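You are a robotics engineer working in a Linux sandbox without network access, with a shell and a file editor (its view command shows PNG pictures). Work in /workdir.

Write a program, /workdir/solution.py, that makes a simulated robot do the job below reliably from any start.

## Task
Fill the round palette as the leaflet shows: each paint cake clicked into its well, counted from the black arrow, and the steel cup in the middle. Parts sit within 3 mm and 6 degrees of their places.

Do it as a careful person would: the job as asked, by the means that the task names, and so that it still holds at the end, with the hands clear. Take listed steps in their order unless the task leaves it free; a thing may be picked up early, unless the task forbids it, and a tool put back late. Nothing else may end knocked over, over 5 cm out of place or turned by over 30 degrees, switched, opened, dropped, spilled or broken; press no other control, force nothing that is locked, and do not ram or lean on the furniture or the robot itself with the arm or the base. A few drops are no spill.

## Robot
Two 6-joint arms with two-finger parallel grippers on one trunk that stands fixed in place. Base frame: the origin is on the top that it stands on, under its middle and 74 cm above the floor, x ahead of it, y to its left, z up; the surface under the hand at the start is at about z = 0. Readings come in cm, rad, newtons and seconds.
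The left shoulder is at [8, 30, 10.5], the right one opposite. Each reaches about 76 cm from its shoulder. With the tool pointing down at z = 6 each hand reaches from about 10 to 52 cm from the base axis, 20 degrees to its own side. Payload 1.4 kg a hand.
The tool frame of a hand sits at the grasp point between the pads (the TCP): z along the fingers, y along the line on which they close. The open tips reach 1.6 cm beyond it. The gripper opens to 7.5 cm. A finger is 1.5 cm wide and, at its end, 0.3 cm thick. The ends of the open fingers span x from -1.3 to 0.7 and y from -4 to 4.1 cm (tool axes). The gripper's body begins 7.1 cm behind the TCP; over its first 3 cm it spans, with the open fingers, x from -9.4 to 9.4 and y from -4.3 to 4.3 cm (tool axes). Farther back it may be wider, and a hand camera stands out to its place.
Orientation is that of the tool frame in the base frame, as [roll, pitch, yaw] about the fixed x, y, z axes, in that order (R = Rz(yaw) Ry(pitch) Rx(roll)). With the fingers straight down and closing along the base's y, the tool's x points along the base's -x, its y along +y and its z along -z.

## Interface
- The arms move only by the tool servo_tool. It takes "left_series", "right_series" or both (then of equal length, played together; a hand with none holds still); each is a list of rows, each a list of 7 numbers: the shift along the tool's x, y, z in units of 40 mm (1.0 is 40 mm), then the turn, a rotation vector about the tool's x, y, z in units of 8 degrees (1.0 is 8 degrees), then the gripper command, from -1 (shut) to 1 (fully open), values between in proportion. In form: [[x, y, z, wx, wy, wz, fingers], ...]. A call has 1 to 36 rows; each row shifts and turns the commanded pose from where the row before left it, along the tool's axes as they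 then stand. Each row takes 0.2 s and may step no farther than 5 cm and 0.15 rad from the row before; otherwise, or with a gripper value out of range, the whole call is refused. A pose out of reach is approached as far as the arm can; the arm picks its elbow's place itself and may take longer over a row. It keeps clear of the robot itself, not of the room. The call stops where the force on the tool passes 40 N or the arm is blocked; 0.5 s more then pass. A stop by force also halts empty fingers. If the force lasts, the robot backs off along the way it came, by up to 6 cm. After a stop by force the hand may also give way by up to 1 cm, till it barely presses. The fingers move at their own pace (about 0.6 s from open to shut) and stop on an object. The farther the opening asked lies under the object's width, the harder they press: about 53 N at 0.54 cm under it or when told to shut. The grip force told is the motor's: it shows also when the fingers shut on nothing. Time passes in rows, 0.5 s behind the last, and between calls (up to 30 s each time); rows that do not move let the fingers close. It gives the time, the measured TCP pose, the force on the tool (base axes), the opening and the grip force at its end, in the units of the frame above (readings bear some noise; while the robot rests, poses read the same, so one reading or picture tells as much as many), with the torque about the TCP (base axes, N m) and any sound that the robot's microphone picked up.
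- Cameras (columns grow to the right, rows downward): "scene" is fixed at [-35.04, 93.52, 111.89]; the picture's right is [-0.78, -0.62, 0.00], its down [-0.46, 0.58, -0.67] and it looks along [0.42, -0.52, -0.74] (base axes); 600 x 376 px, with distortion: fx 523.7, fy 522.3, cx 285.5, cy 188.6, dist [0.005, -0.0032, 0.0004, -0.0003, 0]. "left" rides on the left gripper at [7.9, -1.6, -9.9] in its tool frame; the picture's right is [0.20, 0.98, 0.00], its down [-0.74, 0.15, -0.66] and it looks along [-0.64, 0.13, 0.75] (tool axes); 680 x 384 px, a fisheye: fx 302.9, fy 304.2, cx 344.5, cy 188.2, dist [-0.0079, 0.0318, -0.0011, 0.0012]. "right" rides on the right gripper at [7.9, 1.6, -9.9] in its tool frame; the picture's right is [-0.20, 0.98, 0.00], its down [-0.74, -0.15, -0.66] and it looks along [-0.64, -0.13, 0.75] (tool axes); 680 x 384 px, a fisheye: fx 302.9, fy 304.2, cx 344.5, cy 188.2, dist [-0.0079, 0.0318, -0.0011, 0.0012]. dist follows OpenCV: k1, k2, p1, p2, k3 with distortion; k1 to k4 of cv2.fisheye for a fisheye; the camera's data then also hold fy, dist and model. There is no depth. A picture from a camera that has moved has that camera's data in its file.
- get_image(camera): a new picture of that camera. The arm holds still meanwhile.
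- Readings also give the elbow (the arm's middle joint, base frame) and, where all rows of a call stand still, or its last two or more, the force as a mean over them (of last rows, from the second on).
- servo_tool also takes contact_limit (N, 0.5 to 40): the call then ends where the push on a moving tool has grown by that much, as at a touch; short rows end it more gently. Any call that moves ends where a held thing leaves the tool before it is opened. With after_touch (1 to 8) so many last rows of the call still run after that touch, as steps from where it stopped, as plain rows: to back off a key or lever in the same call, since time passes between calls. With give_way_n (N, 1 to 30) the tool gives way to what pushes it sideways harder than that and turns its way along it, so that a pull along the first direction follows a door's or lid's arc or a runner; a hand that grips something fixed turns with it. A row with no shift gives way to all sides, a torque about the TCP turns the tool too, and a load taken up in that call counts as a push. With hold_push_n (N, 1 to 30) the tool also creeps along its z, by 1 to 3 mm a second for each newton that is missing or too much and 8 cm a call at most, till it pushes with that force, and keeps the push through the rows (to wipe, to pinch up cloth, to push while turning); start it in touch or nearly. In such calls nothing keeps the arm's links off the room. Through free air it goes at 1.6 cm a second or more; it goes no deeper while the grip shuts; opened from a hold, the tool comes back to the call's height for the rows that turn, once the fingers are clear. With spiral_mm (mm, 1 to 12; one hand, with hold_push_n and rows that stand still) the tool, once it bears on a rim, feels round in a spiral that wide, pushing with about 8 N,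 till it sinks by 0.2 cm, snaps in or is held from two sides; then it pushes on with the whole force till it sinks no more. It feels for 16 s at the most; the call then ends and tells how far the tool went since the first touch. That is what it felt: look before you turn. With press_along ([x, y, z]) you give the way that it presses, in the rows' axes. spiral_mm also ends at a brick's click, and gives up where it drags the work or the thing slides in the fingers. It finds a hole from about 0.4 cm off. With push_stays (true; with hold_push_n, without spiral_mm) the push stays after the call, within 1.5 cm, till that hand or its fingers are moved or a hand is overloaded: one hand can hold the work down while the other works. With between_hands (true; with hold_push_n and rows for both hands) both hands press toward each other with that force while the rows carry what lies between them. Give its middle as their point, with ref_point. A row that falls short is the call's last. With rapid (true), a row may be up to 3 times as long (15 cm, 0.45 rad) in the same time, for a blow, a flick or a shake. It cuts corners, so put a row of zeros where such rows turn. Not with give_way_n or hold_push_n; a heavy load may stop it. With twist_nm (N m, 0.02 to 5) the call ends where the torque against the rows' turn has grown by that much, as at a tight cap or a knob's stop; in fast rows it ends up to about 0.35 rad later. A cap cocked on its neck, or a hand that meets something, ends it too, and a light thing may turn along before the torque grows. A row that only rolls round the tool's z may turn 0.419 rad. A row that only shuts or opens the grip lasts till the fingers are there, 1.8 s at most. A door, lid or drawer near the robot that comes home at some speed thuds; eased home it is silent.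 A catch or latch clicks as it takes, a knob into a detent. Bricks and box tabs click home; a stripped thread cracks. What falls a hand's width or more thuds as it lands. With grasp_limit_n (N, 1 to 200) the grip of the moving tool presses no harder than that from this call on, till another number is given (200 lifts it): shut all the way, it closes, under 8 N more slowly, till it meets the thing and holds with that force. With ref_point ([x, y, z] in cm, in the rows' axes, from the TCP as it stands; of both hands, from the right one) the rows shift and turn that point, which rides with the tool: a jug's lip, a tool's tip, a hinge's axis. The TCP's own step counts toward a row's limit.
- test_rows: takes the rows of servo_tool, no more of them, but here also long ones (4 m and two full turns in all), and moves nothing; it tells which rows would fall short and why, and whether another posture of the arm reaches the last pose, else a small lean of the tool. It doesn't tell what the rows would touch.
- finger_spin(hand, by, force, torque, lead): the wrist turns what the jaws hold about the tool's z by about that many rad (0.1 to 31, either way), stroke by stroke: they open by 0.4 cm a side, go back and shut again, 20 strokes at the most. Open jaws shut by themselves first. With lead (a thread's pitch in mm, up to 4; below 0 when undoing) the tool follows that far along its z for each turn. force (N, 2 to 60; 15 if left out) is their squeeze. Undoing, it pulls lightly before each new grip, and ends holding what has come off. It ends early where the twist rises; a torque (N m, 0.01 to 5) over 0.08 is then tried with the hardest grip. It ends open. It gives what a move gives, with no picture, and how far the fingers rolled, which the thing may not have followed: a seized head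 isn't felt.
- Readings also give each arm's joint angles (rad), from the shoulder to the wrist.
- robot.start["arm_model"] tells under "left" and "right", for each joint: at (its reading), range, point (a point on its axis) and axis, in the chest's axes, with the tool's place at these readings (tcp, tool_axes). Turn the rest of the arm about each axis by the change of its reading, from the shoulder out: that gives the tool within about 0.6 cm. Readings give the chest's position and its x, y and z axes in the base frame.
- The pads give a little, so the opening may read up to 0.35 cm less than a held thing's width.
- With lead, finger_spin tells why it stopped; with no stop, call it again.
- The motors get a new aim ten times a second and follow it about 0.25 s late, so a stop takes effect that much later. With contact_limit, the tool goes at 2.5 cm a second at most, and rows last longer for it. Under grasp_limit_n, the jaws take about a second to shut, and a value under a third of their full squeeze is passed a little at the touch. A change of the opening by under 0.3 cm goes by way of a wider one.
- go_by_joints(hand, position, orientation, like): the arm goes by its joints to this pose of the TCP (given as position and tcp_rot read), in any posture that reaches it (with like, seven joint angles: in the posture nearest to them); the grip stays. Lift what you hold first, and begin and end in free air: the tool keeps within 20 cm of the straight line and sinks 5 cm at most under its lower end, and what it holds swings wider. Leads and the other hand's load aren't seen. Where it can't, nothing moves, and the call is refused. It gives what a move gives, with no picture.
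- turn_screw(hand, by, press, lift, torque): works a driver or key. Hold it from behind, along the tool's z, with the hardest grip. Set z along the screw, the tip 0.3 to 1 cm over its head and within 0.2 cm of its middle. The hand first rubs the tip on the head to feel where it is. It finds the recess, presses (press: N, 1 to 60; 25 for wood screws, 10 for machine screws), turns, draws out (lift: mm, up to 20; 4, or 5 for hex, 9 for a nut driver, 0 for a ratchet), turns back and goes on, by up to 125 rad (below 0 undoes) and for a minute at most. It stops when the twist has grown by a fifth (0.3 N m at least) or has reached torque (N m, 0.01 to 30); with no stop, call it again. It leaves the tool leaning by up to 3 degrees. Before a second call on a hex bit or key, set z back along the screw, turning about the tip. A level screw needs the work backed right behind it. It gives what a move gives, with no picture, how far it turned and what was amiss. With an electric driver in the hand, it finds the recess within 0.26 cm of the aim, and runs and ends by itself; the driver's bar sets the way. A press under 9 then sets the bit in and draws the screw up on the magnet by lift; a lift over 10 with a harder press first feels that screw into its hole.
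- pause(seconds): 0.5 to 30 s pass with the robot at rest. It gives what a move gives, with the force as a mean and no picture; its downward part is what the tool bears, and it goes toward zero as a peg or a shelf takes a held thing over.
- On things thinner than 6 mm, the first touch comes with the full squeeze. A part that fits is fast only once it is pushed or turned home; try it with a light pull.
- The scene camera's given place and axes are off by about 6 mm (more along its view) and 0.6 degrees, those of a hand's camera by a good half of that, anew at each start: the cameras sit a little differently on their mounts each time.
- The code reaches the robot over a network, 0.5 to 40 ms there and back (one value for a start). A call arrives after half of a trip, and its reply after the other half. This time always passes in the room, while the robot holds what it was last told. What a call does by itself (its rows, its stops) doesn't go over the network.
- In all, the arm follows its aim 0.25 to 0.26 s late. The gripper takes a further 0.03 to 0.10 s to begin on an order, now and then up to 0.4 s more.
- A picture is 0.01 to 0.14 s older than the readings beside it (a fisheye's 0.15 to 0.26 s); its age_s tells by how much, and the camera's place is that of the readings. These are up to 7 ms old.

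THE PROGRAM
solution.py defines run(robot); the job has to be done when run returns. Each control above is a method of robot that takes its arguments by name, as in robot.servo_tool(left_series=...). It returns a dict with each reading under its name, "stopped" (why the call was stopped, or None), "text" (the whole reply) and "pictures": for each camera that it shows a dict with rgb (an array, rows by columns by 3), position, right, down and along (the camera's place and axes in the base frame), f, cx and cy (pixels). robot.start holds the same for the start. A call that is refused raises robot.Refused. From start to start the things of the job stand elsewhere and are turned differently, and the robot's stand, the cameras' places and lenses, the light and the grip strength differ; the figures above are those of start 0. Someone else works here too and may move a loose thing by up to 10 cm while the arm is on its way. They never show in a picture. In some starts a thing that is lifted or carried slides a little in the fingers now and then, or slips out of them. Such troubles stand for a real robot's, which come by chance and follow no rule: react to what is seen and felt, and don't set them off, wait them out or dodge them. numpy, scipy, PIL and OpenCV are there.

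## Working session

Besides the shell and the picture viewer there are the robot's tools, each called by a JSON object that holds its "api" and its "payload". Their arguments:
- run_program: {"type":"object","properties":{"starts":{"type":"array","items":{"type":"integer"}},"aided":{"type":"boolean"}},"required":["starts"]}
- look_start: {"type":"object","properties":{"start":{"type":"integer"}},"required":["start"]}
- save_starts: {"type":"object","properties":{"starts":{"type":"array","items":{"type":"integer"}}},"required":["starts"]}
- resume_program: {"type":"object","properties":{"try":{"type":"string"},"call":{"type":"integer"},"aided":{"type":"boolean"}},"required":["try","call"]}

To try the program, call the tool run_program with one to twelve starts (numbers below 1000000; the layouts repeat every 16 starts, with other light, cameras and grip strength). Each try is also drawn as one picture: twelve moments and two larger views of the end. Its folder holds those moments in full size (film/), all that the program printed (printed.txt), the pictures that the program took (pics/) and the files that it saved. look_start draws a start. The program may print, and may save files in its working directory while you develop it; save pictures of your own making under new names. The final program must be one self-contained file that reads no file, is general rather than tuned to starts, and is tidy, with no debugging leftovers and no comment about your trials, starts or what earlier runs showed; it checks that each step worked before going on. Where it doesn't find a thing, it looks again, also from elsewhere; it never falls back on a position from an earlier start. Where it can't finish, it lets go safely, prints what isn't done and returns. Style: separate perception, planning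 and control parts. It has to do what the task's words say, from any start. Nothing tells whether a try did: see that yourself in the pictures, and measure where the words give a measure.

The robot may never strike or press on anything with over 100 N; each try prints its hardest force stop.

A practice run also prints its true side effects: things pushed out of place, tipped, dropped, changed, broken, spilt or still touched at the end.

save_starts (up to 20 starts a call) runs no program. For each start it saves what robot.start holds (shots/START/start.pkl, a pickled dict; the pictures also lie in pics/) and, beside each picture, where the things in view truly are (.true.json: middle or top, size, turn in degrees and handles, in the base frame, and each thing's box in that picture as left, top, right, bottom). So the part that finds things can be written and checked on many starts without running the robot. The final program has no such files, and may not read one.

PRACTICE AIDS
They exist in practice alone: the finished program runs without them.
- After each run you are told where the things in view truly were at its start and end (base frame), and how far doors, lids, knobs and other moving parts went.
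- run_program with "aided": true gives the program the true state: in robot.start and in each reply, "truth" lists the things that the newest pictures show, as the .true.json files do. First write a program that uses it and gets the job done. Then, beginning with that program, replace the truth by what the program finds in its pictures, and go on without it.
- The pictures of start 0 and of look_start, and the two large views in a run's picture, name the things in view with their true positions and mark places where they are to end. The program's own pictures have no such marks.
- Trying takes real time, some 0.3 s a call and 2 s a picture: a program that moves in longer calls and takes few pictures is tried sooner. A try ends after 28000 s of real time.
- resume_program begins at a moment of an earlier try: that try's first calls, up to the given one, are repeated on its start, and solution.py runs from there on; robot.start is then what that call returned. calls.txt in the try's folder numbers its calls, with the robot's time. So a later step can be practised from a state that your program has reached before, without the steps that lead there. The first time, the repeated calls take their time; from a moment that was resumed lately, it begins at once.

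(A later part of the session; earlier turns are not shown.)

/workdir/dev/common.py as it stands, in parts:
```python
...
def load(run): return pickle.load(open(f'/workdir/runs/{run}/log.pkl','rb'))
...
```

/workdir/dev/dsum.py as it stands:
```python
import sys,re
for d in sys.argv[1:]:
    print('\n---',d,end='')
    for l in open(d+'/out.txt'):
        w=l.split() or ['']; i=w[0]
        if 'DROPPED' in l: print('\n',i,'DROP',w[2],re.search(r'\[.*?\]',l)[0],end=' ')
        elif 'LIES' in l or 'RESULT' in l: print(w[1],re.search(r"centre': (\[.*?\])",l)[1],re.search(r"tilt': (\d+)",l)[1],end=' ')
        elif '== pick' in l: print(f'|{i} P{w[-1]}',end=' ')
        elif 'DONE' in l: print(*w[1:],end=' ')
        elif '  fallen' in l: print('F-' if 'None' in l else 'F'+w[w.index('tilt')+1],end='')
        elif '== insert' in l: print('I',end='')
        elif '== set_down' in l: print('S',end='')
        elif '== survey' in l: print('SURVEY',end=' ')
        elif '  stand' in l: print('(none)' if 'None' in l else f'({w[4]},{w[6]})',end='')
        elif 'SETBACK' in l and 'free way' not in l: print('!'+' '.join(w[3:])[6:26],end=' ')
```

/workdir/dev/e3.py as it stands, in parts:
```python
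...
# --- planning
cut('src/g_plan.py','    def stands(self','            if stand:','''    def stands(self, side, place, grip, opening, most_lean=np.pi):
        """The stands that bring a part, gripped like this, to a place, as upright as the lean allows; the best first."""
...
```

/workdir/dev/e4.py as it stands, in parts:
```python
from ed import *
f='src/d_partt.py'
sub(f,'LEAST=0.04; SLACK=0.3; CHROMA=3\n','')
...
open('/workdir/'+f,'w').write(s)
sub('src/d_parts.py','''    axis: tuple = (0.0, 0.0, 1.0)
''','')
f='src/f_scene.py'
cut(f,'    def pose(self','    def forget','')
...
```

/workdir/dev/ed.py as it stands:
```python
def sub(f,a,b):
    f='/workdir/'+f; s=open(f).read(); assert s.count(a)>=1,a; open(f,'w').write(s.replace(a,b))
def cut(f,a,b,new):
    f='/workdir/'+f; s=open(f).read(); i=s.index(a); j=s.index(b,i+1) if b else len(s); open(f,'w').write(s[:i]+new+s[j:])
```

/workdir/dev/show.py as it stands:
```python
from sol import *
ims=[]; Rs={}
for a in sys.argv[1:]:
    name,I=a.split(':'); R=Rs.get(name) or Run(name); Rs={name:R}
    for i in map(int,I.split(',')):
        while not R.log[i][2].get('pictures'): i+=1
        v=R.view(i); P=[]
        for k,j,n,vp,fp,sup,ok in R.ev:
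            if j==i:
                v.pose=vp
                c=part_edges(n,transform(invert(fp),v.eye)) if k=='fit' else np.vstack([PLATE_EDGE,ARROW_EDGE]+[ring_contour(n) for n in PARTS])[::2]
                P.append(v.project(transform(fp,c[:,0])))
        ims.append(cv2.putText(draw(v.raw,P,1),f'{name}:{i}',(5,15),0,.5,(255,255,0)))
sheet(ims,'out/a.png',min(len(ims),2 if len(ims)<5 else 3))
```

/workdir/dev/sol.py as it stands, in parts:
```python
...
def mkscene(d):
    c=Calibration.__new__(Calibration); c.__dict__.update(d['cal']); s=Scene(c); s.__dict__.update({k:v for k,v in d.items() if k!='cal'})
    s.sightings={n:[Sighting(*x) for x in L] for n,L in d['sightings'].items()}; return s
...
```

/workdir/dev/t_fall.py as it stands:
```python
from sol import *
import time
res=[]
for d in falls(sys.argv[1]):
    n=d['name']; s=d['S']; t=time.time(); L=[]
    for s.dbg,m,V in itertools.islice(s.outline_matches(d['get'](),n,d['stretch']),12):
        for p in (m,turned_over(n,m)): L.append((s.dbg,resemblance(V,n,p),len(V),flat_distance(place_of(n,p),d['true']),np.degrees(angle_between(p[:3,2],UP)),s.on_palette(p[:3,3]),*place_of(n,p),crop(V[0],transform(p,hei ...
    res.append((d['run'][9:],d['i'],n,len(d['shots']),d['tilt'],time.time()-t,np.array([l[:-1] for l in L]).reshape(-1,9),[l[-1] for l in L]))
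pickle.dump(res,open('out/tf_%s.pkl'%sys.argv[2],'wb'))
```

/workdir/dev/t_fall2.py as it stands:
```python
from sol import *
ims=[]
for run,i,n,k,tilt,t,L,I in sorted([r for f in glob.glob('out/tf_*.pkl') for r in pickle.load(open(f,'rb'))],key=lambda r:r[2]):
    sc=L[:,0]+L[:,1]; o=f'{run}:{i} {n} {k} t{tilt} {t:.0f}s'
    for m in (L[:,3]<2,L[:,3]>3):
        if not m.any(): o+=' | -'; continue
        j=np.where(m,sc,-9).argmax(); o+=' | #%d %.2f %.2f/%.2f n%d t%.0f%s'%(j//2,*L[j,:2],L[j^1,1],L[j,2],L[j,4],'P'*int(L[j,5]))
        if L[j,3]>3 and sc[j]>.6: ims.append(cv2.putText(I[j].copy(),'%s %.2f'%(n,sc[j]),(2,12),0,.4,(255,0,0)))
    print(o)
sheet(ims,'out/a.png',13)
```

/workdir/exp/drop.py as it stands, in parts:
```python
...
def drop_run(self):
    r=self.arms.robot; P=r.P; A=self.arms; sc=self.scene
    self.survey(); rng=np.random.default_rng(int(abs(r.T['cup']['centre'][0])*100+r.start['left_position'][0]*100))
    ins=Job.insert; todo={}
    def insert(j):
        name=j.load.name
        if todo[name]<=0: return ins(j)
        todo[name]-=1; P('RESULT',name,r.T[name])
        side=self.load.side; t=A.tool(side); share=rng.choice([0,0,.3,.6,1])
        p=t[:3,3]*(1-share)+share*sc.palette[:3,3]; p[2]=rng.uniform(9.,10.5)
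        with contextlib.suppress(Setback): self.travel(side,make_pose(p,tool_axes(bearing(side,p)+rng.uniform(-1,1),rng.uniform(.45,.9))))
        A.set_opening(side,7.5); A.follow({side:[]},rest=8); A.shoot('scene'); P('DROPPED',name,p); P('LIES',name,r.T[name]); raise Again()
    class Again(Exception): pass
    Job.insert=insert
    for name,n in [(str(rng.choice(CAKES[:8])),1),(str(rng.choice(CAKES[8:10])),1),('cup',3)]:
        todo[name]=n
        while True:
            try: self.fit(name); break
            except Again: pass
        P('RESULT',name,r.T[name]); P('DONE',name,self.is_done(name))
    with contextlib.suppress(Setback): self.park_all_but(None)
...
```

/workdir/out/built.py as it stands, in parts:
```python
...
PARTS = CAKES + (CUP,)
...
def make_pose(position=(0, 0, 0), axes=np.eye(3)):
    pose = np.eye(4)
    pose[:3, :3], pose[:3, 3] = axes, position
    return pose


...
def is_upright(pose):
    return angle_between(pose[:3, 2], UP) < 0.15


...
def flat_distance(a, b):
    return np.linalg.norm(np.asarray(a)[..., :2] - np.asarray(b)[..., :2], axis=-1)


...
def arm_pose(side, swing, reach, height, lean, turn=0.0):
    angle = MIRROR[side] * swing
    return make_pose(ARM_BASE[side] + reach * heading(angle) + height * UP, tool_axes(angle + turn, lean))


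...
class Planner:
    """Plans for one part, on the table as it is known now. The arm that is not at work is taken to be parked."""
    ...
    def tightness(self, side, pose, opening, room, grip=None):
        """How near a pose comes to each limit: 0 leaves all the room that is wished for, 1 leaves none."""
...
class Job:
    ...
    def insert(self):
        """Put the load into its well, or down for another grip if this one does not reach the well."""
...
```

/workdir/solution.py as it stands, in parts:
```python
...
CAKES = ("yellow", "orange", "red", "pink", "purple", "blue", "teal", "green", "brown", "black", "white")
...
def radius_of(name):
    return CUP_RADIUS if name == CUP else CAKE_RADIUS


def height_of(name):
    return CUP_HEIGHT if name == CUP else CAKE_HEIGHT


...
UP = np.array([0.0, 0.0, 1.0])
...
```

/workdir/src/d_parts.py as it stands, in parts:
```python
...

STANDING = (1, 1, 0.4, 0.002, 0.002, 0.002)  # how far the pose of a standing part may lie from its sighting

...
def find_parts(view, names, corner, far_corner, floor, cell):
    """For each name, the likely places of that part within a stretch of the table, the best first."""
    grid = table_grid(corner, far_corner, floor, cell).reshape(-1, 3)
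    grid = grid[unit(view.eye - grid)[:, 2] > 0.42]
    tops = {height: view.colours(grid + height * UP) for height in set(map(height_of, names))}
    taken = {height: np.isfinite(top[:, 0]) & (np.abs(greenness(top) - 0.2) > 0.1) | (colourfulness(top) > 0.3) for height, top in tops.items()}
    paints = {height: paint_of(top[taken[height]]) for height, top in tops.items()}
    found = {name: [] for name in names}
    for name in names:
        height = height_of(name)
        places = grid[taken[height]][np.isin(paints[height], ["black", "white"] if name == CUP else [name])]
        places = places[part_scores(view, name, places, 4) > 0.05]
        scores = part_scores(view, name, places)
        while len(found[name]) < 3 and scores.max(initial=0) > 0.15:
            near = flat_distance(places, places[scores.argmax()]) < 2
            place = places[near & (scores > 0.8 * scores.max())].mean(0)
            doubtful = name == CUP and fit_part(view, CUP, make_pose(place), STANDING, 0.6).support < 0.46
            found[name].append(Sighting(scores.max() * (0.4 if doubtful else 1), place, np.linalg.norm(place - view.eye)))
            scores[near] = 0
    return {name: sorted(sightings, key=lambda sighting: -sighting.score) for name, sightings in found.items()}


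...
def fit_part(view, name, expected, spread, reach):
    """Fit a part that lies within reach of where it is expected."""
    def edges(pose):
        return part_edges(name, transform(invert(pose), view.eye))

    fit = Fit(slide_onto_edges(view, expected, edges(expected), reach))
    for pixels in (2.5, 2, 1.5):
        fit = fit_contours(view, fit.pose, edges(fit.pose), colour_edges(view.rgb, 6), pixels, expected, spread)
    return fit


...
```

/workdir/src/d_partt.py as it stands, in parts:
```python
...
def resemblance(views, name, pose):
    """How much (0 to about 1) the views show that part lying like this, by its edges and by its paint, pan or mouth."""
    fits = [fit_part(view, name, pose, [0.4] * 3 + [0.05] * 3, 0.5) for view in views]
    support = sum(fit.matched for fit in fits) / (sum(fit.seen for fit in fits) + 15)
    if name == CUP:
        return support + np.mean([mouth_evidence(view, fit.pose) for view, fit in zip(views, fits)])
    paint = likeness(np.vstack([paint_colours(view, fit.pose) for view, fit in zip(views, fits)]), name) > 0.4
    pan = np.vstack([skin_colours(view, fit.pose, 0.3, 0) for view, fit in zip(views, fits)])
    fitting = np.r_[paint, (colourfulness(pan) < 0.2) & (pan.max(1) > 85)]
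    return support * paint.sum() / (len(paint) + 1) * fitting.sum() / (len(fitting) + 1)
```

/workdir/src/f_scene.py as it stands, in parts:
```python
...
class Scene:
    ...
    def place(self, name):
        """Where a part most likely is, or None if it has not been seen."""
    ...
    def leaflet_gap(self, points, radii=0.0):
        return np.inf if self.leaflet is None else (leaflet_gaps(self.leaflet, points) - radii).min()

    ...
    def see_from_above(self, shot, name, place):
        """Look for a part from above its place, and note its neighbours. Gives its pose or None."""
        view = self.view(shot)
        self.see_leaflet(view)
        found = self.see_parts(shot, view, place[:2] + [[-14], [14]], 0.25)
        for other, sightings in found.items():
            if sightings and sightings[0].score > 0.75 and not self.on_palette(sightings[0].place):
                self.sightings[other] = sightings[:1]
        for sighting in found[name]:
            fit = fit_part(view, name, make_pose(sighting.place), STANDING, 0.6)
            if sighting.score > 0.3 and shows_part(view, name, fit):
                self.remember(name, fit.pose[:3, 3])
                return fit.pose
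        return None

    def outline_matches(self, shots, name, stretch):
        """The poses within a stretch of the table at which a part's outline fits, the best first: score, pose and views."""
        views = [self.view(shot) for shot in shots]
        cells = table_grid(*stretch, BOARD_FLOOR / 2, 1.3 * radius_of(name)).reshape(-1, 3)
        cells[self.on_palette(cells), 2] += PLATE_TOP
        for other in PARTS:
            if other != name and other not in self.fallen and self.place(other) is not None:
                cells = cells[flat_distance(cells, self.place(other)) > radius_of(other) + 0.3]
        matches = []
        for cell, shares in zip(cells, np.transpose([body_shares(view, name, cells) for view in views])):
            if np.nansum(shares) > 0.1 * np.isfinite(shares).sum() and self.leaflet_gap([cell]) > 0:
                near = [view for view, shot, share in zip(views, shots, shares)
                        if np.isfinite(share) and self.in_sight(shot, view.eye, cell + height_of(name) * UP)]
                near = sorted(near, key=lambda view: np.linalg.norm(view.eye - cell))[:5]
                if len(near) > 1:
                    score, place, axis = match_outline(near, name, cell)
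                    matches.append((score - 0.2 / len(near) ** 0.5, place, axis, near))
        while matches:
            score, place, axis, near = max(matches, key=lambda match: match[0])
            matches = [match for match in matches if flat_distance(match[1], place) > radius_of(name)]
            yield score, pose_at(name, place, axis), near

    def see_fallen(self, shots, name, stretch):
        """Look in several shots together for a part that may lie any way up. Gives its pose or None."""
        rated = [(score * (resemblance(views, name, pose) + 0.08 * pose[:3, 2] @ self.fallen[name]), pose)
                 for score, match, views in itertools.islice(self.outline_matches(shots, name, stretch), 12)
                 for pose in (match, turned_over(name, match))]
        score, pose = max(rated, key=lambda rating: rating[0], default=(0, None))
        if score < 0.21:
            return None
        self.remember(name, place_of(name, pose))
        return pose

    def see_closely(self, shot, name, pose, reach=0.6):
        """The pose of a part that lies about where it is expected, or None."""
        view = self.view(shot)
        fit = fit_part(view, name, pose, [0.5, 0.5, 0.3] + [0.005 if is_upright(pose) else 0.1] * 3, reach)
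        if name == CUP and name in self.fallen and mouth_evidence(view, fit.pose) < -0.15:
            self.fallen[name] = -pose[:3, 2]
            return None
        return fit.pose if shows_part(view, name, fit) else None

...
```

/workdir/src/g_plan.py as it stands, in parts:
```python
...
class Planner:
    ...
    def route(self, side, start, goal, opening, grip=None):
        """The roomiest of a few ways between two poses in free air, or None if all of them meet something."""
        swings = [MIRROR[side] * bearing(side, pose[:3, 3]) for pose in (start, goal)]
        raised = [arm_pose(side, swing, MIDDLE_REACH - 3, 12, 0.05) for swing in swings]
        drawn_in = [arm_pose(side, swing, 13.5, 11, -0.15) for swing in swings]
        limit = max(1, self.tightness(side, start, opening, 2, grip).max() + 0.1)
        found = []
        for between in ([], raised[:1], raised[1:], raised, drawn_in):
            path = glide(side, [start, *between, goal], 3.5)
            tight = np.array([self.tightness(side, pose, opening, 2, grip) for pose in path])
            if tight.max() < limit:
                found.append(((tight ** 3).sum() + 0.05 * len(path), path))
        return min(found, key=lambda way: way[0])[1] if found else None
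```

View /workdir/out/a.png

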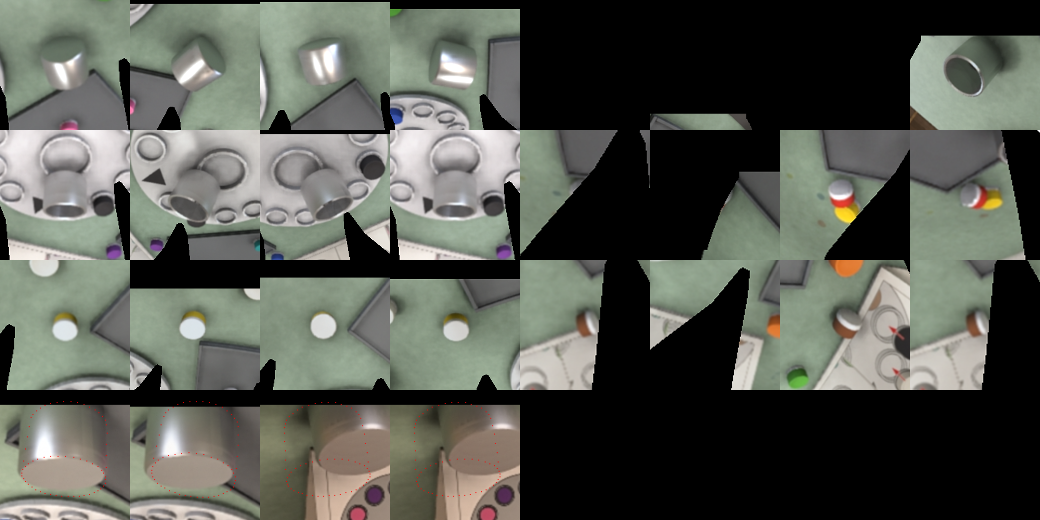

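```bash
cd /workdir && cat > /tmp/e.py <<'EOF'
import sys; sys.path.insert(0,'dev')
from ed import *
sub('src/d_parts.py','''    for pixels in (2.5, 2, 1.5):
''','''    for pixels in (6, 5, 4, 3, 2, 1.5) if spread is TUMBLED else (2.5, 2, 1.5):
''')
cut('src/d_parts.py','STANDING =','\n\n\n','''# How far the pose of a part may lie from what is expected: three shifts, three turns.
SIGHTED = (1, 1, 0.4, 0.002, 0.002, 0.002)
STANDING = (0.5, 0.5, 0.3, 0.005, 0.005, 0.005)
TUMBLED = (0.5, 0.5, 0.3, 0.1, 0.1, 0.1)''')
sub('src/d_parts.py','make_pose(place), STANDING','make_pose(place), SIGHTED')
sub('src/f_scene.py','make_pose(sighting.place), STANDING','make_pose(sighting.place), SIGHTED')
sub('src/f_scene.py','[0.5, 0.5, 0.3] + [0.005 if is_upright(pose) else 0.1] * 3','STANDING if is_upright(pose) else TUMBLED')
sub('src/d_partt.py','[0.4] * 3 + [0.05] * 3','TUMBLED')
cut('src/f_scene.py','        for other in PARTS:\n            if other != name and other not in self.fallen','        matches = []','''        others = [self.place(other) for other in set(PARTS) - {"white", *self.fallen}]  # any cake's underside looks like the white one
''')
sub('src/f_scene.py','np.nansum(shares) > 0.1 *','np.nansum(shares) > 0.03 *')
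sub('src/f_scene.py','''            yield score, pose_at''','''            if all(other is None or flat_distance(place, other) > 1.5 for other in others):
                yield score, pose_at''')
sub('dev/t_fall2.py',"sc=L[:,0]+L[:,1]","sc=L[:,0]*L[:,1]; bad=0")
sub('dev/t_fall2.py',"        if L[j,3]>3 and sc[j]>.6:","        bad|=(sc[j]>.19) if L[j,3]>3 else (sc[j]<.27)\n        if L[j,3]>3 and sc[j]>.19:")
sub('dev/t_fall2.py',"o+=' | -'; continue","bad|='|' not in o; o+=' | -'; continue")
sub('dev/t_fall2.py',"    print(o)","    if bad: print(o)")
EOF
python /tmp/e.py; cat > /tmp/t.py <<'EOF'
import sys; sys.path.insert(0,'dev')
from sol import *
i,sc,n,side,grip=pickle.load(open(f'out/fall_014_start9.pkl','rb'))[1][-1]; s=mkscene(sc); p=Planner(s,n)
o=[]
for r,h,l,t in itertools.product((12,13.5,15,17),(11,15,20),(-.15,0,.15,.3),(0,1.2,-1.2)):
    o.append((max(p.tightness(side,arm_pose(side,w,r,h,l,t),4.4,2,grip).max() for w in np.arange(1.2,2.5,.15)),r,h,l,t))
o=np.array(sorted(o)); print(o[:5]); print(o[o[:,4]==0][:4])
EOF
python /tmp/t.py; export OMP_NUM_THREADS=1 OPENBLAS_NUM_THREADS=1
(timeout 570 python dev/t_fall.py '014_start1*' a &  timeout 570 python dev/t_fall.py '014_start[269]' b; wait); python dev/t_fall2.py
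```

```text
[[ 0.   12.   11.    0.15 -1.2 ]
 [ 0.   12.   11.    0.15  1.2 ]
 [ 0.   13.5  11.    0.   -1.2 ]
 [ 0.   13.5  11.    0.    1.2 ]
 [ 0.   13.5  11.    0.15 -1.2 ]]
[[ 0.   15.   15.    0.15  0.  ]
 [ 0.   15.   15.    0.3   0.  ]
 [ 0.   17.   11.    0.3   0.  ]
 [ 0.   17.   15.    0.15  0.  ]]
3:194 black 4 t90 3s | #3 0.32 0.48/0.13 n4 t90 | #1 0.33 0.12/0.01 n3 t150P
3:202 black 4 t90 3s | - | #6 0.24 0.08/0.00 n3 t45
3:235 black 16 t90 14s | #7 0.28 0.23/0.00 n5 t45 | #3 0.42 0.17/0.02 n5 t150P
5:200 black 4 t90 4s | #6 0.31 0.16/0.13 n2 t90P | #8 0.26 0.18/0.00 n2 t150P
3:50 brown 4 t90 0s | - | -
3:81 brown 16 t90 4s | #2 0.60 0.58/0.02 n3 t90 | #0 0.73 0.59/0.00 n3 t45
3:88 brown 3 t90 0s | - | #0 0.77 0.79/0.11 n3 t0
5:429 cup 4 t91 2s | - | #3 0.18 0.62/0.55 n2 t135
5:460 cup 16 t91 13s | - | #2 0.25 0.62/0.43 n5 t135
5:468 cup 4 t91 4s | - | #2 0.23 0.63/0.42 n4 t135
1:183 cup 4 t90 4s | #0 0.50 0.51/0.30 n4 t75 | #1 0.30 0.67/0.19 n3 t90P
1:214 cup 16 t90 14s | #0 0.41 0.69/0.49 n5 t90 | #3 0.28 0.77/0.66 n5 t135
1:222 cup 4 t90 4s | #0 0.51 0.52/0.29 n4 t75 | #1 0.29 0.66/0.18 n3 t90P
1:306 cup 4 t0 4s | #0 0.62 0.79/0.36 n4 t0 | #1 0.29 0.66/0.17 n3 t90P
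1:370 cup 16 t172 14s | #0 0.45 0.78/0.31 n5 t165 | #4 0.28 0.82/0.66 n5 t135
11:227 cup 4 t69 4s | #0 0.39 0.64/0.62 n4 t75 | #6 0.19 0.76/0.58 n4 t135
11:272 cup 4 t0 4s | - | #0 0.29 0.64/0.15 n3 t90P
13:160 cup 4 t77 3s | #0 0.39 0.65/0.49 n4 t75 | #3 0.20 0.71/0.54 n3 t135
13:216 cup 4 t91 3s | #0 0.54 0.58/0.55 n4 t90 | #2 0.29 0.76/0.58 n2 t135
13:247 cup 16 t91 14s | #0 0.46 0.69/0.52 n5 t90 | #9 0.23 0.85/0.71 n5 t135
13:307 cup 3 t23 3s | #0 0.34 0.62/0.62 n3 t150P | #3 0.20 0.78/0.58 n3 t135
13:337 cup 16 t23 12s | #0 0.39 0.79/0.77 n5 t30P | #2 0.28 0.83/0.71 n5 t135
13:343 cup 3 t23 3s | #0 0.38 0.66/0.60 n3 t15P | #2 0.20 0.78/0.64 n2 t135Traceback (most recent call last):
  File "/workdir/dev/t_fall.py", line 1, in <module>
    from sol import *
  File "/workdir/dev/sol.py", line 9, in <module>
    np.set_printoptions(precision=2,suppress=True,linewidth=190)
    ^^
NameError: name 'np' is not defined
```

```bash
cd /workdir && export OMP_NUM_THREADS=2; timeout 570 python dev/t_fall.py '014_start[269]' b; python dev/t_fall2.py | grep "^[269]:"
```

```text
2:166 black 4 t29 4s | #0 0.59 0.45/0.02 n4 t15P | #5 0.36 0.29/0.00 n2 t45
6:170 brown 3 t90 1s | #0 0.44 0.48/0.08 n2 t90 | #4 0.20 0.23/0.00 n2 t90
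2:272 cup 16 t180 13s | #0 0.36 0.79/0.55 n5 t180 | #3 0.28 0.81/0.66 n5 t135
```

View /workdir/out/a.png

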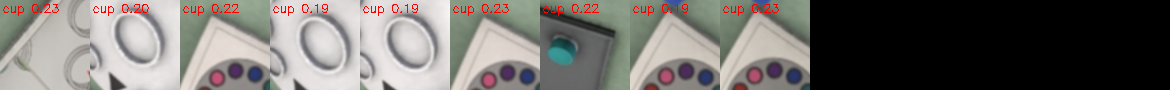

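```bash
cd /workdir && cat > /tmp/e.py <<'EOF'
import sys; sys.path.insert(0,'dev')
from ed import *
sub('src/g_plan.py','swing, 13.5, 11, -0.15)','swing, 16, 13, 0.25)')
sub('src/f_scene.py','''        others = [self.place(other) for other in set(PARTS) - {"white", *self.fallen}]  # any cake's underside looks like the white one
''','')
sub('src/f_scene.py',' and self.leaflet_gap([cell]) > 0:',':')
sub('src/f_scene.py','if all(other is None or flat_distance(place, other) > 1.5 for other in others):','if self.has_room_for(name, place):')
sub('src/f_scene.py','''    def outline_matches''','''    def has_room_for(self, name, place):
        """Whether a place is clear of the leaflet and of other parts, but for the white cake: any upturned cake looks like that."""
        others = [self.place(other) for other in set(PARTS) - {"white", *self.fallen}]
        return (self.leaflet_gap([place + height_of(name) / 2 * UP]) > radius_of(name) - 0.8
                and all(other is None or flat_distance(place, other) > 1.5 for other in others))

    def outline_matches''')
sub('src/f_scene.py','score < 0.21','score < 0.2')
sub('exp/drop.py',"[(str(rng.choice(CAKES[:8])),1),(str(rng.choice(CAKES[8:10])),1),('cup',3)]","[(str(rng.choice(CAKES[:10])),1),('cup',3)]")
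EOF
python /tmp/e.py; ./build.sh && cat exp/drop.py >> solution.py
```

```text
1938 solution.py
```

{"api": "run_program", "payload": {"starts": [0,4,7,9,15,18], "aided": true}}

```text
start 0: the program ran to its end; ended at 632 s after 349 calls; force stops 0; side effects: none; picture: runs/015_start0/film.png
truly, at the start (base frame, cm): round palette middle [28.4, 24.4, 1.0], turned -95.0 degrees; steel water cup middle [34.6, -13.5, 1.8], turned -100.0 degrees; yellow paint cake middle [52.5, -6.6, 0.9], turned 93.0 degrees; orange paint cake middle [11.8, 46.9, 0.9], turned -144.0 degrees; red paint cake middle [34.8, 6.7, 1.5], turned 151.0 degrees; pink paint cake middle [38.5, 40.9, 1.5], turned -145.0 degrees; purple paint cake middle [43.5, 26.7, 0.9], turned 114.0 degrees; blue paint cake middle [22.5, 4.8, 1.5], turned -11.0 degrees; teal paint cake middle [13.6, 30.2, 0.9], turned 113.0 degrees; green paint cake middle [12.3, 2.1, 0.9], turned 110.0 degrees; brown paint cake middle [21.8, 58.2, 0.9], turned 144.0 degrees; black paint cake middle [43.8, 33.9, 0.9], turned 19.0 degrees; white paint cake middle [43.8, 61.3, 0.9], turned 179.0 degrees; colour wheel leaflet middle [58.5, 24.7, 13.3], turned -90.0 degrees; first cake board middle [31.5, 46.0, 0.5], turned -90.0 degrees; second cake board middle [31.5, 2.0, 0.5], turned -90.0 degrees
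truly, at the end (base frame, cm): round palette middle [28.4, 24.4, 1.0], turned -95.0 degrees; steel water cup middle [28.5, 24.3, 3.0], turned -168.0 degrees; yellow paint cake middle [35.0, 19.8, 2.1], turned -122.0 degrees; orange paint cake middle [11.8, 46.9, 0.9], turned -144.0 degrees; red paint cake middle [34.8, 6.7, 1.5], turned 151.0 degrees; pink paint cake middle [38.5, 40.9, 1.5], turned -145.0 degrees; purple paint cake middle [43.5, 26.7, 0.9], turned 114.0 degrees; blue paint cake middle [22.5, 4.8, 1.5], turned -11.0 degrees; teal paint cake middle [13.6, 30.2, 0.9], turned 113.0 degrees; green paint cake middle [12.3, 2.1, 0.9], turned 110.0 degrees; brown paint cake middle [21.8, 58.2, 0.9], turned 144.0 degrees; black paint cake middle [43.8, 33.9, 0.9], turned 19.0 degrees; white paint cake middle [43.8, 61.3, 0.9], turned 179.0 degrees; first cake board middle [31.5, 46.0, 0.5], turned -90.0 degrees
yellow: it is not between the fingers
yellow: it is not between the fingers
yellow: it is not between the fingers

start 4: the program ran to its end; ended at 500 s after 267 calls; force stops 0; side effects: none; picture: runs/015_start4/film.png
truly, at the start (base frame, cm): round palette middle [30.9, -8.0, 1.0], turned -90.0 degrees; steel water cup middle [39.7, -30.1, 2.4], turned 77.0 degrees; yellow paint cake middle [35.1, -39.9, 0.9], turned -98.0 degrees; orange paint cake middle [4.6, 11.7, 0.9], turned 115.0 degrees; red paint cake middle [15.3, -23.0, 0.9], turned -110.0 degrees; pink paint cake middle [33.6, 11.3, 1.5], turned 42.0 degrees; purple paint cake middle [15.1, 22.5, 0.9], turned 116.0 degrees; blue paint cake middle [45.5, -12.7, 0.9], turned 34.0 degrees; teal paint cake middle [41.0, 30.6, 0.9], turned -34.0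 degrees; green paint cake middle [17.0, -16.2, 0.9], turned -33.0 degrees; brown paint cake middle [46.6, 12.2, 0.9], turned -47.0 degrees; black paint cake middle [24.3, -43.8, 0.9], turned -180.0 degrees; white paint cake middle [38.5, 13.5, 1.5], turned 113.0 degrees; second cake board middle [31.5, -28.0, 0.5], turned -90.0 degrees; first cake board middle [31.5, 16.0, 0.5], turned -90.0 degrees; colour wheel leaflet middle [60.1, -4.5, 13.3], turned -89.0 degrees
truly, at the end (base frame, cm): round palette middle [30.9, -8.0, 1.0], turned -90.0 degrees; steel water cup middle [30.9, -8.1, 3.0], turned 45.0 degrees; yellow paint cake middle [35.1, -39.9, 0.9], turned -98.0 degrees; orange paint cake middle [4.6, 11.7, 0.9], turned 115.0 degrees; red paint cake middle [15.3, -23.0, 0.9], turned -110.0 degrees; pink paint cake middle [33.6, 11.3, 1.5], turned 42.0 degrees; purple paint cake middle [15.1, 22.5, 0.9], turned 116.0 degrees; blue paint cake middle [45.5, -12.7, 0.9], turned 34.0 degrees; teal paint cake middle [24.0, -4.0, 2.1], turned -74.0 degrees; green paint cake middle [17.0, -16.2, 0.9], turned -33.0 degrees; brown paint cake middle [46.6, 12.2, 0.9], turned -47.0 degrees; black paint cake middle [24.3, -43.8, 0.9], turned -180.0 degrees; white paint cake middle [38.5, 13.5, 1.5], turned 113.0 degrees; second cake board middle [31.5, -28.0, 0.5], turned -90.0 degrees; first cake board middle [31.5, 16.0, 0.5], turned -90.0 degrees
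cup: it does not show near where it fell

start 7: the program ran to its end; ended at 260 s after 160 calls; force stops 0; side effects: none; picture: runs/015_start7/film.png
truly, at the start (base frame, cm): round palette middle [31.5, -16.0, 1.0], turned -90.0 degrees; steel water cup middle [46.8, -51.6, 1.8], turned 147.0 degrees; yellow paint cake middle [39.3, -41.9, 1.5], turned 126.0 degrees; orange paint cake middle [34.0, 18.9, 0.9], turned 55.0 degrees; red paint cake middle [15.0, -32.3, 0.9], turned -79.0 degrees; pink paint cake middle [49.6, 10.4, 0.9], turned -14.0 degrees; purple paint cake middle [17.9, 11.0, 0.9], turned -164.0 degrees; blue paint cake middle [45.0, -27.2, 0.9], turned 8.0 degrees; teal paint cake middle [45.1, -0.7, 0.9], turned 78.0 degrees; green paint cake middle [36.3, -33.8, 1.5], turned -156.0 degrees; black paint cake middle [29.8, -53.5, 0.9], turned -125.0 degrees; white paint cake middle [20.0, 18.4, 0.9], turned -2.0 degrees; second cake board middle [31.5, -38.0, 0.5], turned -90.0 degrees; colour wheel leaflet middle [58.9, -15.9, 13.3], turned -92.0 degrees; first cake board middle [31.5, 6.0, 0.5], turned -90.0 degrees
truly, at the end (base frame, cm): round palette middle [31.5, -16.0, 1.0], turned -90.0 degrees; steel water cup middle [31.5, -16.0, 3.0], turned -119.0 degrees; yellow paint cake middle [39.3, -41.9, 1.5], turned 127.0 degrees; orange paint cake middle [34.0, 18.9, 0.9], turned 55.0 degrees; red paint cake middle [31.5, -24.0, 2.1], turned 153.0 degrees; pink paint cake middle [49.6, 10.4, 0.9], turned -14.0 degrees; purple paint cake middle [17.9, 11.0, 0.9], turned -164.0 degrees; blue paint cake middle [45.0, -27.2, 0.9], turned 8.0 degrees; teal paint cake middle [45.1, -0.7, 0.9], turned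 78.0 degrees; green paint cake middle [35.3, -34.2, 1.5], turned -157.0 degrees; brown paint cake middle [15.4, -6.0, 0.9], turned 26.0 degrees; black paint cake middle [29.8, -53.5, 0.9], turned -125.0 degrees; white paint cake middle [20.0, 18.4, 0.9], turned -2.0 degrees; second cake board middle [31.5, -38.0, 0.5], turned -90.0 degrees; first cake board middle [31.5, 6.0, 0.5], turned -90.0 degrees

start 9: the program ran to its end; ended at 425 s after 242 calls; force stops 0; side effects: none; picture: runs/015_start9/film.png
truly, at the start (base frame, cm): round palette middle [31.3, 8.0, 1.0], turned -94.0 degrees; steel water cup middle [10.2, -5.2, 1.8], turned 46.0 degrees; yellow paint cake middle [17.0, 12.4, 0.9], turned 159.0 degrees; orange paint cake middle [45.4, 8.0, 0.9], turned 93.0 degrees; red paint cake middle [46.4, -17.6, 0.9], turned 68.0 degrees; pink paint cake middle [18.1, 27.8, 0.9], turned 52.0 degrees; purple paint cake middle [30.7, 28.2, 1.5], turned 28.0 degrees; blue paint cake middle [40.0, -23.3, 1.5], turned -19.0 degrees; teal paint cake middle [17.2, -1.0, 0.9], turned 12.0 degrees; green paint cake middle [27.7, -20.6, 1.5], turned 97.0 degrees; brown paint cake middle [55.7, 36.5, 0.9], turned -66.0 degrees; black paint cake middle [16.4, -7.8, 0.9], turned 9.0 degrees; white paint cake middle [26.7, 32.8, 1.5], turned -76.0 degrees; first cake board middle [31.5, 31.0, 0.5], turned -90.0 degrees; second cake board middle [32.9, -16.2, 0.5], turned -101.0 degrees; colour wheel leaflet middle [59.0, 11.5, 13.3], turned -88.0 degrees
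truly, at the end (base frame, cm): round palette middle [31.3, 8.0, 1.0], turned -94.0 degrees; steel water cup middle [31.4, 8.0, 3.0], turned -156.0 degrees; yellow paint cake middle [17.0, 12.4, 0.9], turned 159.0 degrees; orange paint cake middle [45.4, 8.0, 0.9], turned 93.0 degrees; red paint cake middle [46.4, -17.6, 0.9], turned 68.0 degrees; pink paint cake middle [18.1, 27.8, 0.9], turned 52.0 degrees; purple paint cake middle [30.7, 28.2, 1.5], turned 28.0 degrees; blue paint cake middle [40.0, -23.3, 1.5], turned -19.0 degrees; teal paint cake middle [17.7, -1.0, 0.9], turned 12.0 degrees; green paint cake middle [27.7, -20.6, 1.5], turned 97.0 degrees; brown paint cake middle [31.9, 16.0, 2.1], turned 9.0 degrees; black paint cake middle [16.4, -7.8, 0.9], turned 9.0 degrees; white paint cake middle [26.7, 32.8, 1.5], turned -76.0 degrees; first cake board middle [31.5, 31.0, 0.5], turned -90.0 degrees; second cake board middle [32.9, -16.2, 0.5], turned -101.0 degrees
truly, parts that move: light switch rocker turns from -7 (shut) to 7 (open) degrees: 7 at the start, 7 to 7 on the way, 7 at the end
brown: it does not show under the hand as expected
brown: it does not show under the hand as expected
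brown: it does not show under the hand as expected
brown: it does not show under the hand as expected
brown: it does not show under the hand as expected
brown: it does not show under the hand as expected
brown: it does not show under the hand as expected
brown: it does not show under the hand as expected

start 15: the program ran to its end; ended at 419 s after 244 calls; force stops 0; side effects: none; picture: runs/015_start15/film.png
truly, at the start (base frame, cm): round palette middle [31.5, 14.0, 1.0], turned -90.0 degrees; steel water cup middle [50.4, -18.7, 1.8], turned -32.0 degrees; yellow paint cake middle [8.3, 3.3, 0.9], turned 55.0 degrees; orange paint cake middle [45.7, 45.8, 0.9], turned -145.0 degrees; red paint cake middle [8.3, 8.4, 0.9], turned 3.0 degrees; pink paint cake middle [46.1, 21.5, 0.9], turned -166.0 degrees; purple paint cake middle [14.1, 9.7, 0.9], turned 99.0 degrees; blue paint cake middle [8.0, -7.9, 0.9], turned -105.0 degrees; teal paint cake middle [44.9, 9.4, 0.9], turned 179.0 degrees; green paint cake middle [27.3, -13.3, 1.5], turned -13.0 degrees; brown paint cake middle [24.2, 35.1, 1.5], turned -128.0 degrees; black paint cake middle [45.3, -3.6, 0.9], turned 124.0 degrees; white paint cake middle [29.9, 35.5, 1.5], turned -143.0 degrees; first cake board middle [29.7, 34.9, 0.5], turned -87.0 degrees; colour wheel leaflet middle [59.7, 15.2, 13.3], turned -89.0 degrees; second cake board middle [31.5, -8.0, 0.5], turned -90.0 degrees
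truly, at the end (base frame, cm): round palette middle [26.7, 13.2, 1.0], turned -90.0 degrees; steel water cup middle [26.7, 13.2, 3.0], turned -23.0 degrees; yellow paint cake middle [8.3, 3.3, 0.9], turned 55.0 degrees; orange paint cake middle [45.7, 45.8, 0.9], turned -145.0 degrees; red paint cake middle [8.3, 8.4, 0.9], turned 3.0 degrees; pink paint cake middle [46.1, 21.5, 0.9], turned -166.0 degrees; purple paint cake middle [19.8, 9.2, 2.1], turned -14.0 degrees; blue paint cake middle [8.0, -7.9, 0.9], turned -105.0 degrees; teal paint cake middle [44.9, 9.4, 0.9], turned 179.0 degrees; brown paint cake middle [24.2, 35.1, 1.5], turned -128.0 degrees; white paint cake middle [29.9, 35.5, 1.5], turned -143.0 degrees; first cake board middle [29.7, 34.9, 0.5], turned -87.0 degrees; second cake board middle [31.5, -8.0, 0.5], turned -90.0 degrees

start 18: the program ran to its end; ended at 536 s after 291 calls; force stops 0; side effects: none; picture: runs/015_start18/film.png
truly, at the start (base frame, cm): round palette middle [31.2, -6.6, 1.0], turned -88.0 degrees; steel water cup middle [38.4, -23.3, 2.4], turned 134.0 degrees; yellow paint cake middle [47.4, -34.2, 0.9], turned -124.0 degrees; orange paint cake middle [33.2, 17.1, 1.5], turned -97.0 degrees; red paint cake middle [21.7, -44.4, 0.9], turned -27.0 degrees; pink paint cake middle [12.3, 6.0, 0.9], turned -132.0 degrees; purple paint cake middle [49.6, 27.2, 0.9], turned 138.0 degrees; blue paint cake middle [46.0, -1.8, 0.9], turned 5.0 degrees; teal paint cake middle [39.4, 10.8, 1.5], turned 141.0 degrees; green paint cake middle [35.2, -42.5, 0.9], turned -57.0 degrees; brown paint cake middle [13.6, 11.8, 0.9], turned 68.0 degrees; black paint cake middle [15.5, -14.7, 0.9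], turned -37.0 degrees; white paint cake middle [22.1, 18.6, 1.5], turned -108.0 degrees; second cake board middle [31.5, -28.0, 0.5], turned -90.0 degrees; first cake board middle [30.7, 16.0, 0.5], turned -92.0 degrees; colour wheel leaflet middle [59.7, -4.7, 13.3], turned -87.0 degrees
truly, at the end (base frame, cm): round palette middle [31.2, -6.6, 1.0], turned -88.0 degrees; steel water cup middle [31.3, -6.5, 3.0], turned 160.0 degrees; yellow paint cake middle [47.4, -34.2, 0.9], turned -124.0 degrees; orange paint cake middle [33.2, 17.1, 1.5], turned -97.0 degrees; red paint cake middle [31.5, -14.6, 2.1], turned 80.0 degrees; pink paint cake middle [12.3, 6.0, 0.9], turned -132.0 degrees; purple paint cake middle [49.6, 27.2, 0.9], turned 138.0 degrees; blue paint cake middle [46.0, -1.8, 0.9], turned 5.0 degrees; teal paint cake middle [39.4, 10.8, 1.5], turned 141.0 degrees; green paint cake middle [35.2, -42.5, 0.9], turned -57.0 degrees; brown paint cake middle [13.6, 11.8, 0.9], turned 68.0 degrees; black paint cake middle [17.3, -16.4, 0.9], turned 2.0 degrees; white paint cake middle [22.1, 18.6, 1.5], turned -108.0 degrees; second cake board middle [31.5, -28.0, 0.5], turned -90.0 degrees; first cake board middle [30.7, 16.0, 0.5], turned -92.0 degrees
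cup: it is not where it was seen
cup: it is not where it was seen
```

```bash
cd /workdir && cp solution.py out/sol_015.py && python dev/dsum.py runs/015_* | cut -c1-400 | sed 's/DROP \([a-z]*\) \[[^]]*\]/\1/'
```

```text
--- runs/015_start0SURVEY |28 P0 (0.45,-0.00)RESULT [52.0, -6.7, 8.0] 0 
 40 yellow LIES [54.6, -7.1, 1.3] 90 |41 P90 F60(-0.60,0.17)!not between the fing |57 P90 F60(-0.60,0.17)!not between the fing |73 P90 F45(-0.33,-0.02)!not between the fing |89 P90 F60(-0.60,-0.17)S(-0.60,0.79)|114 P0 F0(0.15,0.00)I(0.15,0.00)RESULT [35.0, 19.8, 2.1] 0 DONE yellow True |142 P0 (0.30,0.00)RESULT [33.3, -11.3, 8.3] 1 
 154 cup LIES [45.9, -13.3, 1.8] 180 |155 P180 F180F180(-2.39,-0.00)S(-2.39,-0.79)|185 P90 F90(-0.82,1.58)S(-0.83,1.39)|211 P0 F0(0.15,0.00)RESULT [16.7, -5.1, 8.0] 1 
 233 cup LIES [10.5, -17.2, 1.8] 180 |234 P180 F180F180(2.54,-0.39)S(2.54,0.41)|266 P90 F90(-0.82,-0.34)S(-0.83,1.39)|290 P0 F0(0.15,0.00)RESULT [17.0, -7.1, 7.8] 0 
 314 cup LIES [20.1, -8.6, 1.8] 0 |315 P0 F0(0.15,0.00)I(0.15,0.00)RESULT [28.5, 24.3, 3.0] 0 DONE cup True 
--- runs/015_start15SURVEY |28 P0 (0.15,0.00)RESULT [14.3, 9.7, 7.2] 0 
 41 purple LIES [17.5, 3.1, 0.9] 180 |42 P180 F180F180(-2.39,-0.00)S(-2.39,-0.99)|75 P90 F90(-1.27,1.50)S(-1.27,0.00)|99 P90 F90(-0.82,-0.02)S(-0.81,1.18)|124 P0 F0(0.15,0.00)I(0.15,0.00)RESULT [19.8, 9.2, 2.1] 0 DONE purple True |152 P0 (0.30,0.00)(0.30,0.00)RESULT [50.4, -18.7, 8.0] 1 
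 168 cup LIES [52.2, -13.0, 1.8] 0 |169 P0 F0(0.30,0.40)RESULT [51.8, -13.1, 8.9] 0 
 188 cup LIES [55.4, -13.4, 1.8] 0 |189 P0 F0(0.45,0.81)RESULT [53.6, -14.3, 8.0] 0 
 208 cup LIES [55.9, -17.7, 1.8] 0 |209 P0 F0F0(0.30,0.00)I(0.30,0.00)RESULT [26.7, 13.2, 3.0] 0 DONE cup True 
--- runs/015_start18SURVEY |28 P0 (0.15,0.00)RESULT [21.7, -44.3, 7.8] 0 
 40 red LIES [32.0, -4.4, 2.9] 0 |41 P0 F0(0.15,-0.00)I(0.15,0.00)RESULT [31.5, -14.6, 2.1] 0 DONE red True |68 P0 (0.15,0.00)RESULT [38.6, -23.3, 8.5] 0 
 80 cup LIES [36.2, -10.9, 3.6] 0 |81 P0 F0(0.15,-0.00)RESULT [36.4, -10.8, 9.5] 0 
 101 cup LIES [38.9, -7.6, 3.4] 12 |102 P12 F0(0.15,0.00)!not where it was see SURVEY F15|142 P12 F15(0.26,0.21)S(0.26,0.00)|163 P0 F0(0.15,0.00)RESULT [14.1, -6.5, 7.8] 0 
 184 cup LIES [10.8, -13.9, 2.3] 90 |185 P90 F90F90(-0.82,-1.05)!not where it was see SURVEY F90|236 P90 F90(-0.82,-0.70)S(-0.83,-0.99)|259 P0 F0(0.15,0.00)I(0.14,0.00)RESULT [31.3, -6.5, 3.0] 0 DONE cup True 
--- runs/015_start4SURVEY |28 P0 (0.15,0.00)RESULT [40.5, 30.7, 7.7] 0 
 41 teal LIES [33.2, -11.9, 2.1] 0 |42 P0 F0(0.15,-0.00)I(0.15,0.00)RESULT [24.0, -4.0, 2.1] 0 DONE teal True |68 P0 (0.15,-0.00)RESULT [39.6, -30.3, 8.5] 1 
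 81 cup LIES [47.7, -23.2, 1.8] 180 |82 P180 F-!s not show near wher SURVEY F180|119 P180 F180(-2.39,-0.20)S(-2.39,-1.39)|140 P90 F90(-0.82,-1.36)S(-0.83,-1.39)|167 P0 F0(0.15,0.00)RESULT [14.6, 7.0, 8.3] 0 
 189 cup LIES [12.0, 3.9, 1.8] 0 |190 P0 F0(0.15,0.00)RESULT [12.0, 3.9, 8.2] 0 
 210 cup LIES [31.8, -8.8, 3.8] 12 |211 P12 F15(-0.05,-0.19)S(-0.05,0.00)|234 P0 F0(0.15,0.00)I(0.15,0.00)RESULT [30.9, -8.1, 3.0] 0 DONE cup True 
--- runs/015_start7SURVEY |28 P0 (-0.15,-0.58)(0.00,-0.59)RESULT [14.9, -32.3, 7.2] 1 
 44 red LIES [32.7, -27.3, 1.3] 90 |45 P90 F90F90(0.97,-1.24)S(0.97,0.00)|76 P0 F0(0.15,0.00)I(0.15,-0.00)RESULT [31.5, -24.0, 2.1] 0 DONE red True |111 P0 (0.30,0.00)(0.30,0.00)RESULT [46.8, -51.6, 8.1] 0 
 126 cup LIES [51.1, -51.0, 1.8] 0 |127 P0 F0(0.30,0.00)RESULT [49.2, -50.2, 7.8] 0 
 146 cup LIES [31.5, -16.0, 3.0] 0 |147 P0 F0(0.15,0.00)RESULT [31.5, -16.0, 3.0] 0 DONE cup True 
--- runs/015_start9SURVEY |28 P0 (0.45,-1.21)(0.75,-1.22)RESULT [55.6, 36.5, 7.5] 0 
 44 brown LIES [54.8, 37.4, 0.9] 0 |45 P0 F0(0.15,1.00)!s not show under the |57 P0 F0(0.15,1.00)!s not show under the |69 P0 F0(0.15,1.00)!s not show under the |81 P0 F0(0.30,1.00)!s not show under the |93 P0 F0(0.15,1.00)!s not show under the |105 P0 F0(0.15,1.00)!s not show under the |117 P0 F0(0.30,1.00)!s not show under the |129 P0 F0(0.15,1.00)!s not show under the |
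 181 cup LIES [21.0, -2.3, 2.3] 90 |182 P90 F90(1.12,-1.12)S(1.11,-0.20)|206 P0 F0(0.30,-0.20)RESULT [10.2, -15.1, 7.3] 0 
 228 cup LIES [31.4, 8.0, 3.0] 0 |229 P0 F0(0.15,0.00)RESULT [31.4, 8.0, 3.0] 0 DONE cup True 
```

```bash
cd /workdir && grep -h "fit.*False" runs/015_start{9,18}/out.txt runs/014_start1/out.txt | cut -c1-130 | sed -n '1,3p;9,11p'; grep -A12 "^41 == pick" runs/015_start0/out.txt | grep -v " pal " | cut -c1-150;  I=$(grep -h "fit.*False" runs/015_start18/out.txt | cut -d' ' -f1 | paste -sd,); python dev/show.py 015_start9:55 015_start18:$I 015_start0:51
```

```text
56   fit brown [54.85 37.16 -0.  ] [-0. -0.  1.] 82 0.05 False true [54.8, 37.4, 0.9] tilt 0
68   fit brown [55.06 37.22 -0.02] [-0. -0.  1.] 84 0.05 False true [54.8, 37.4, 0.9] tilt 0
80   fit brown [54.29 37.9   0.27] [-0. -0.  1.] 82 0.09 False true [54.8, 37.4, 0.9] tilt 0
111   fit cup [38.98 -7.02  0.96] [0. 0. 1.] 101 0.35 False true [38.9, -7.6, 3.4] tilt 12
101   fit black [ 27.23 -23.81   0.51] [-0. -0.  1.] 82 0.12 False true [16.3, -22.6, 0.9] tilt 0
339   fit cup [21.31  2.77  4.55] [-0.03 -0.05 -1.  ] 57 0.30 False true [20.8, 2.3, 2.7] tilt 172
41 == pick yellow t 64.6 [51.78 -7.91  0.  ] true [54.6, -7.1, 1.3] tilt 90
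45 !! SETBACK there is no free way for the arm
47   fallen yellow 3 [53.88 -8.02  1.15] tilt 60 true [54.6, -7.1, 1.3] tilt 90
49   stand right lean -0.60 turn 0.17 cost 0.22 [0.  0.  6.5] err [ 0.17 -0.14  0.01]
50   fit yellow [54.51 -7.9   0.76] [-0.81 -0.26  0.53] 74 0.51 True true [54.6, -7.1, 1.3] tilt 90
52   fit yellow [53.89 -7.76  0.9 ] [-0.82 -0.23  0.53] 40 0.75 True true [54.6, -7.1, 1.3] tilt 90
55 !! SETBACK it is not between the fingers
57 == pick yellow t 88.5 [54.01 -7.67  0.  ] true [54.6, -6.9, 1.3] tilt 90
61 !! SETBACK there is no free way for the arm
```

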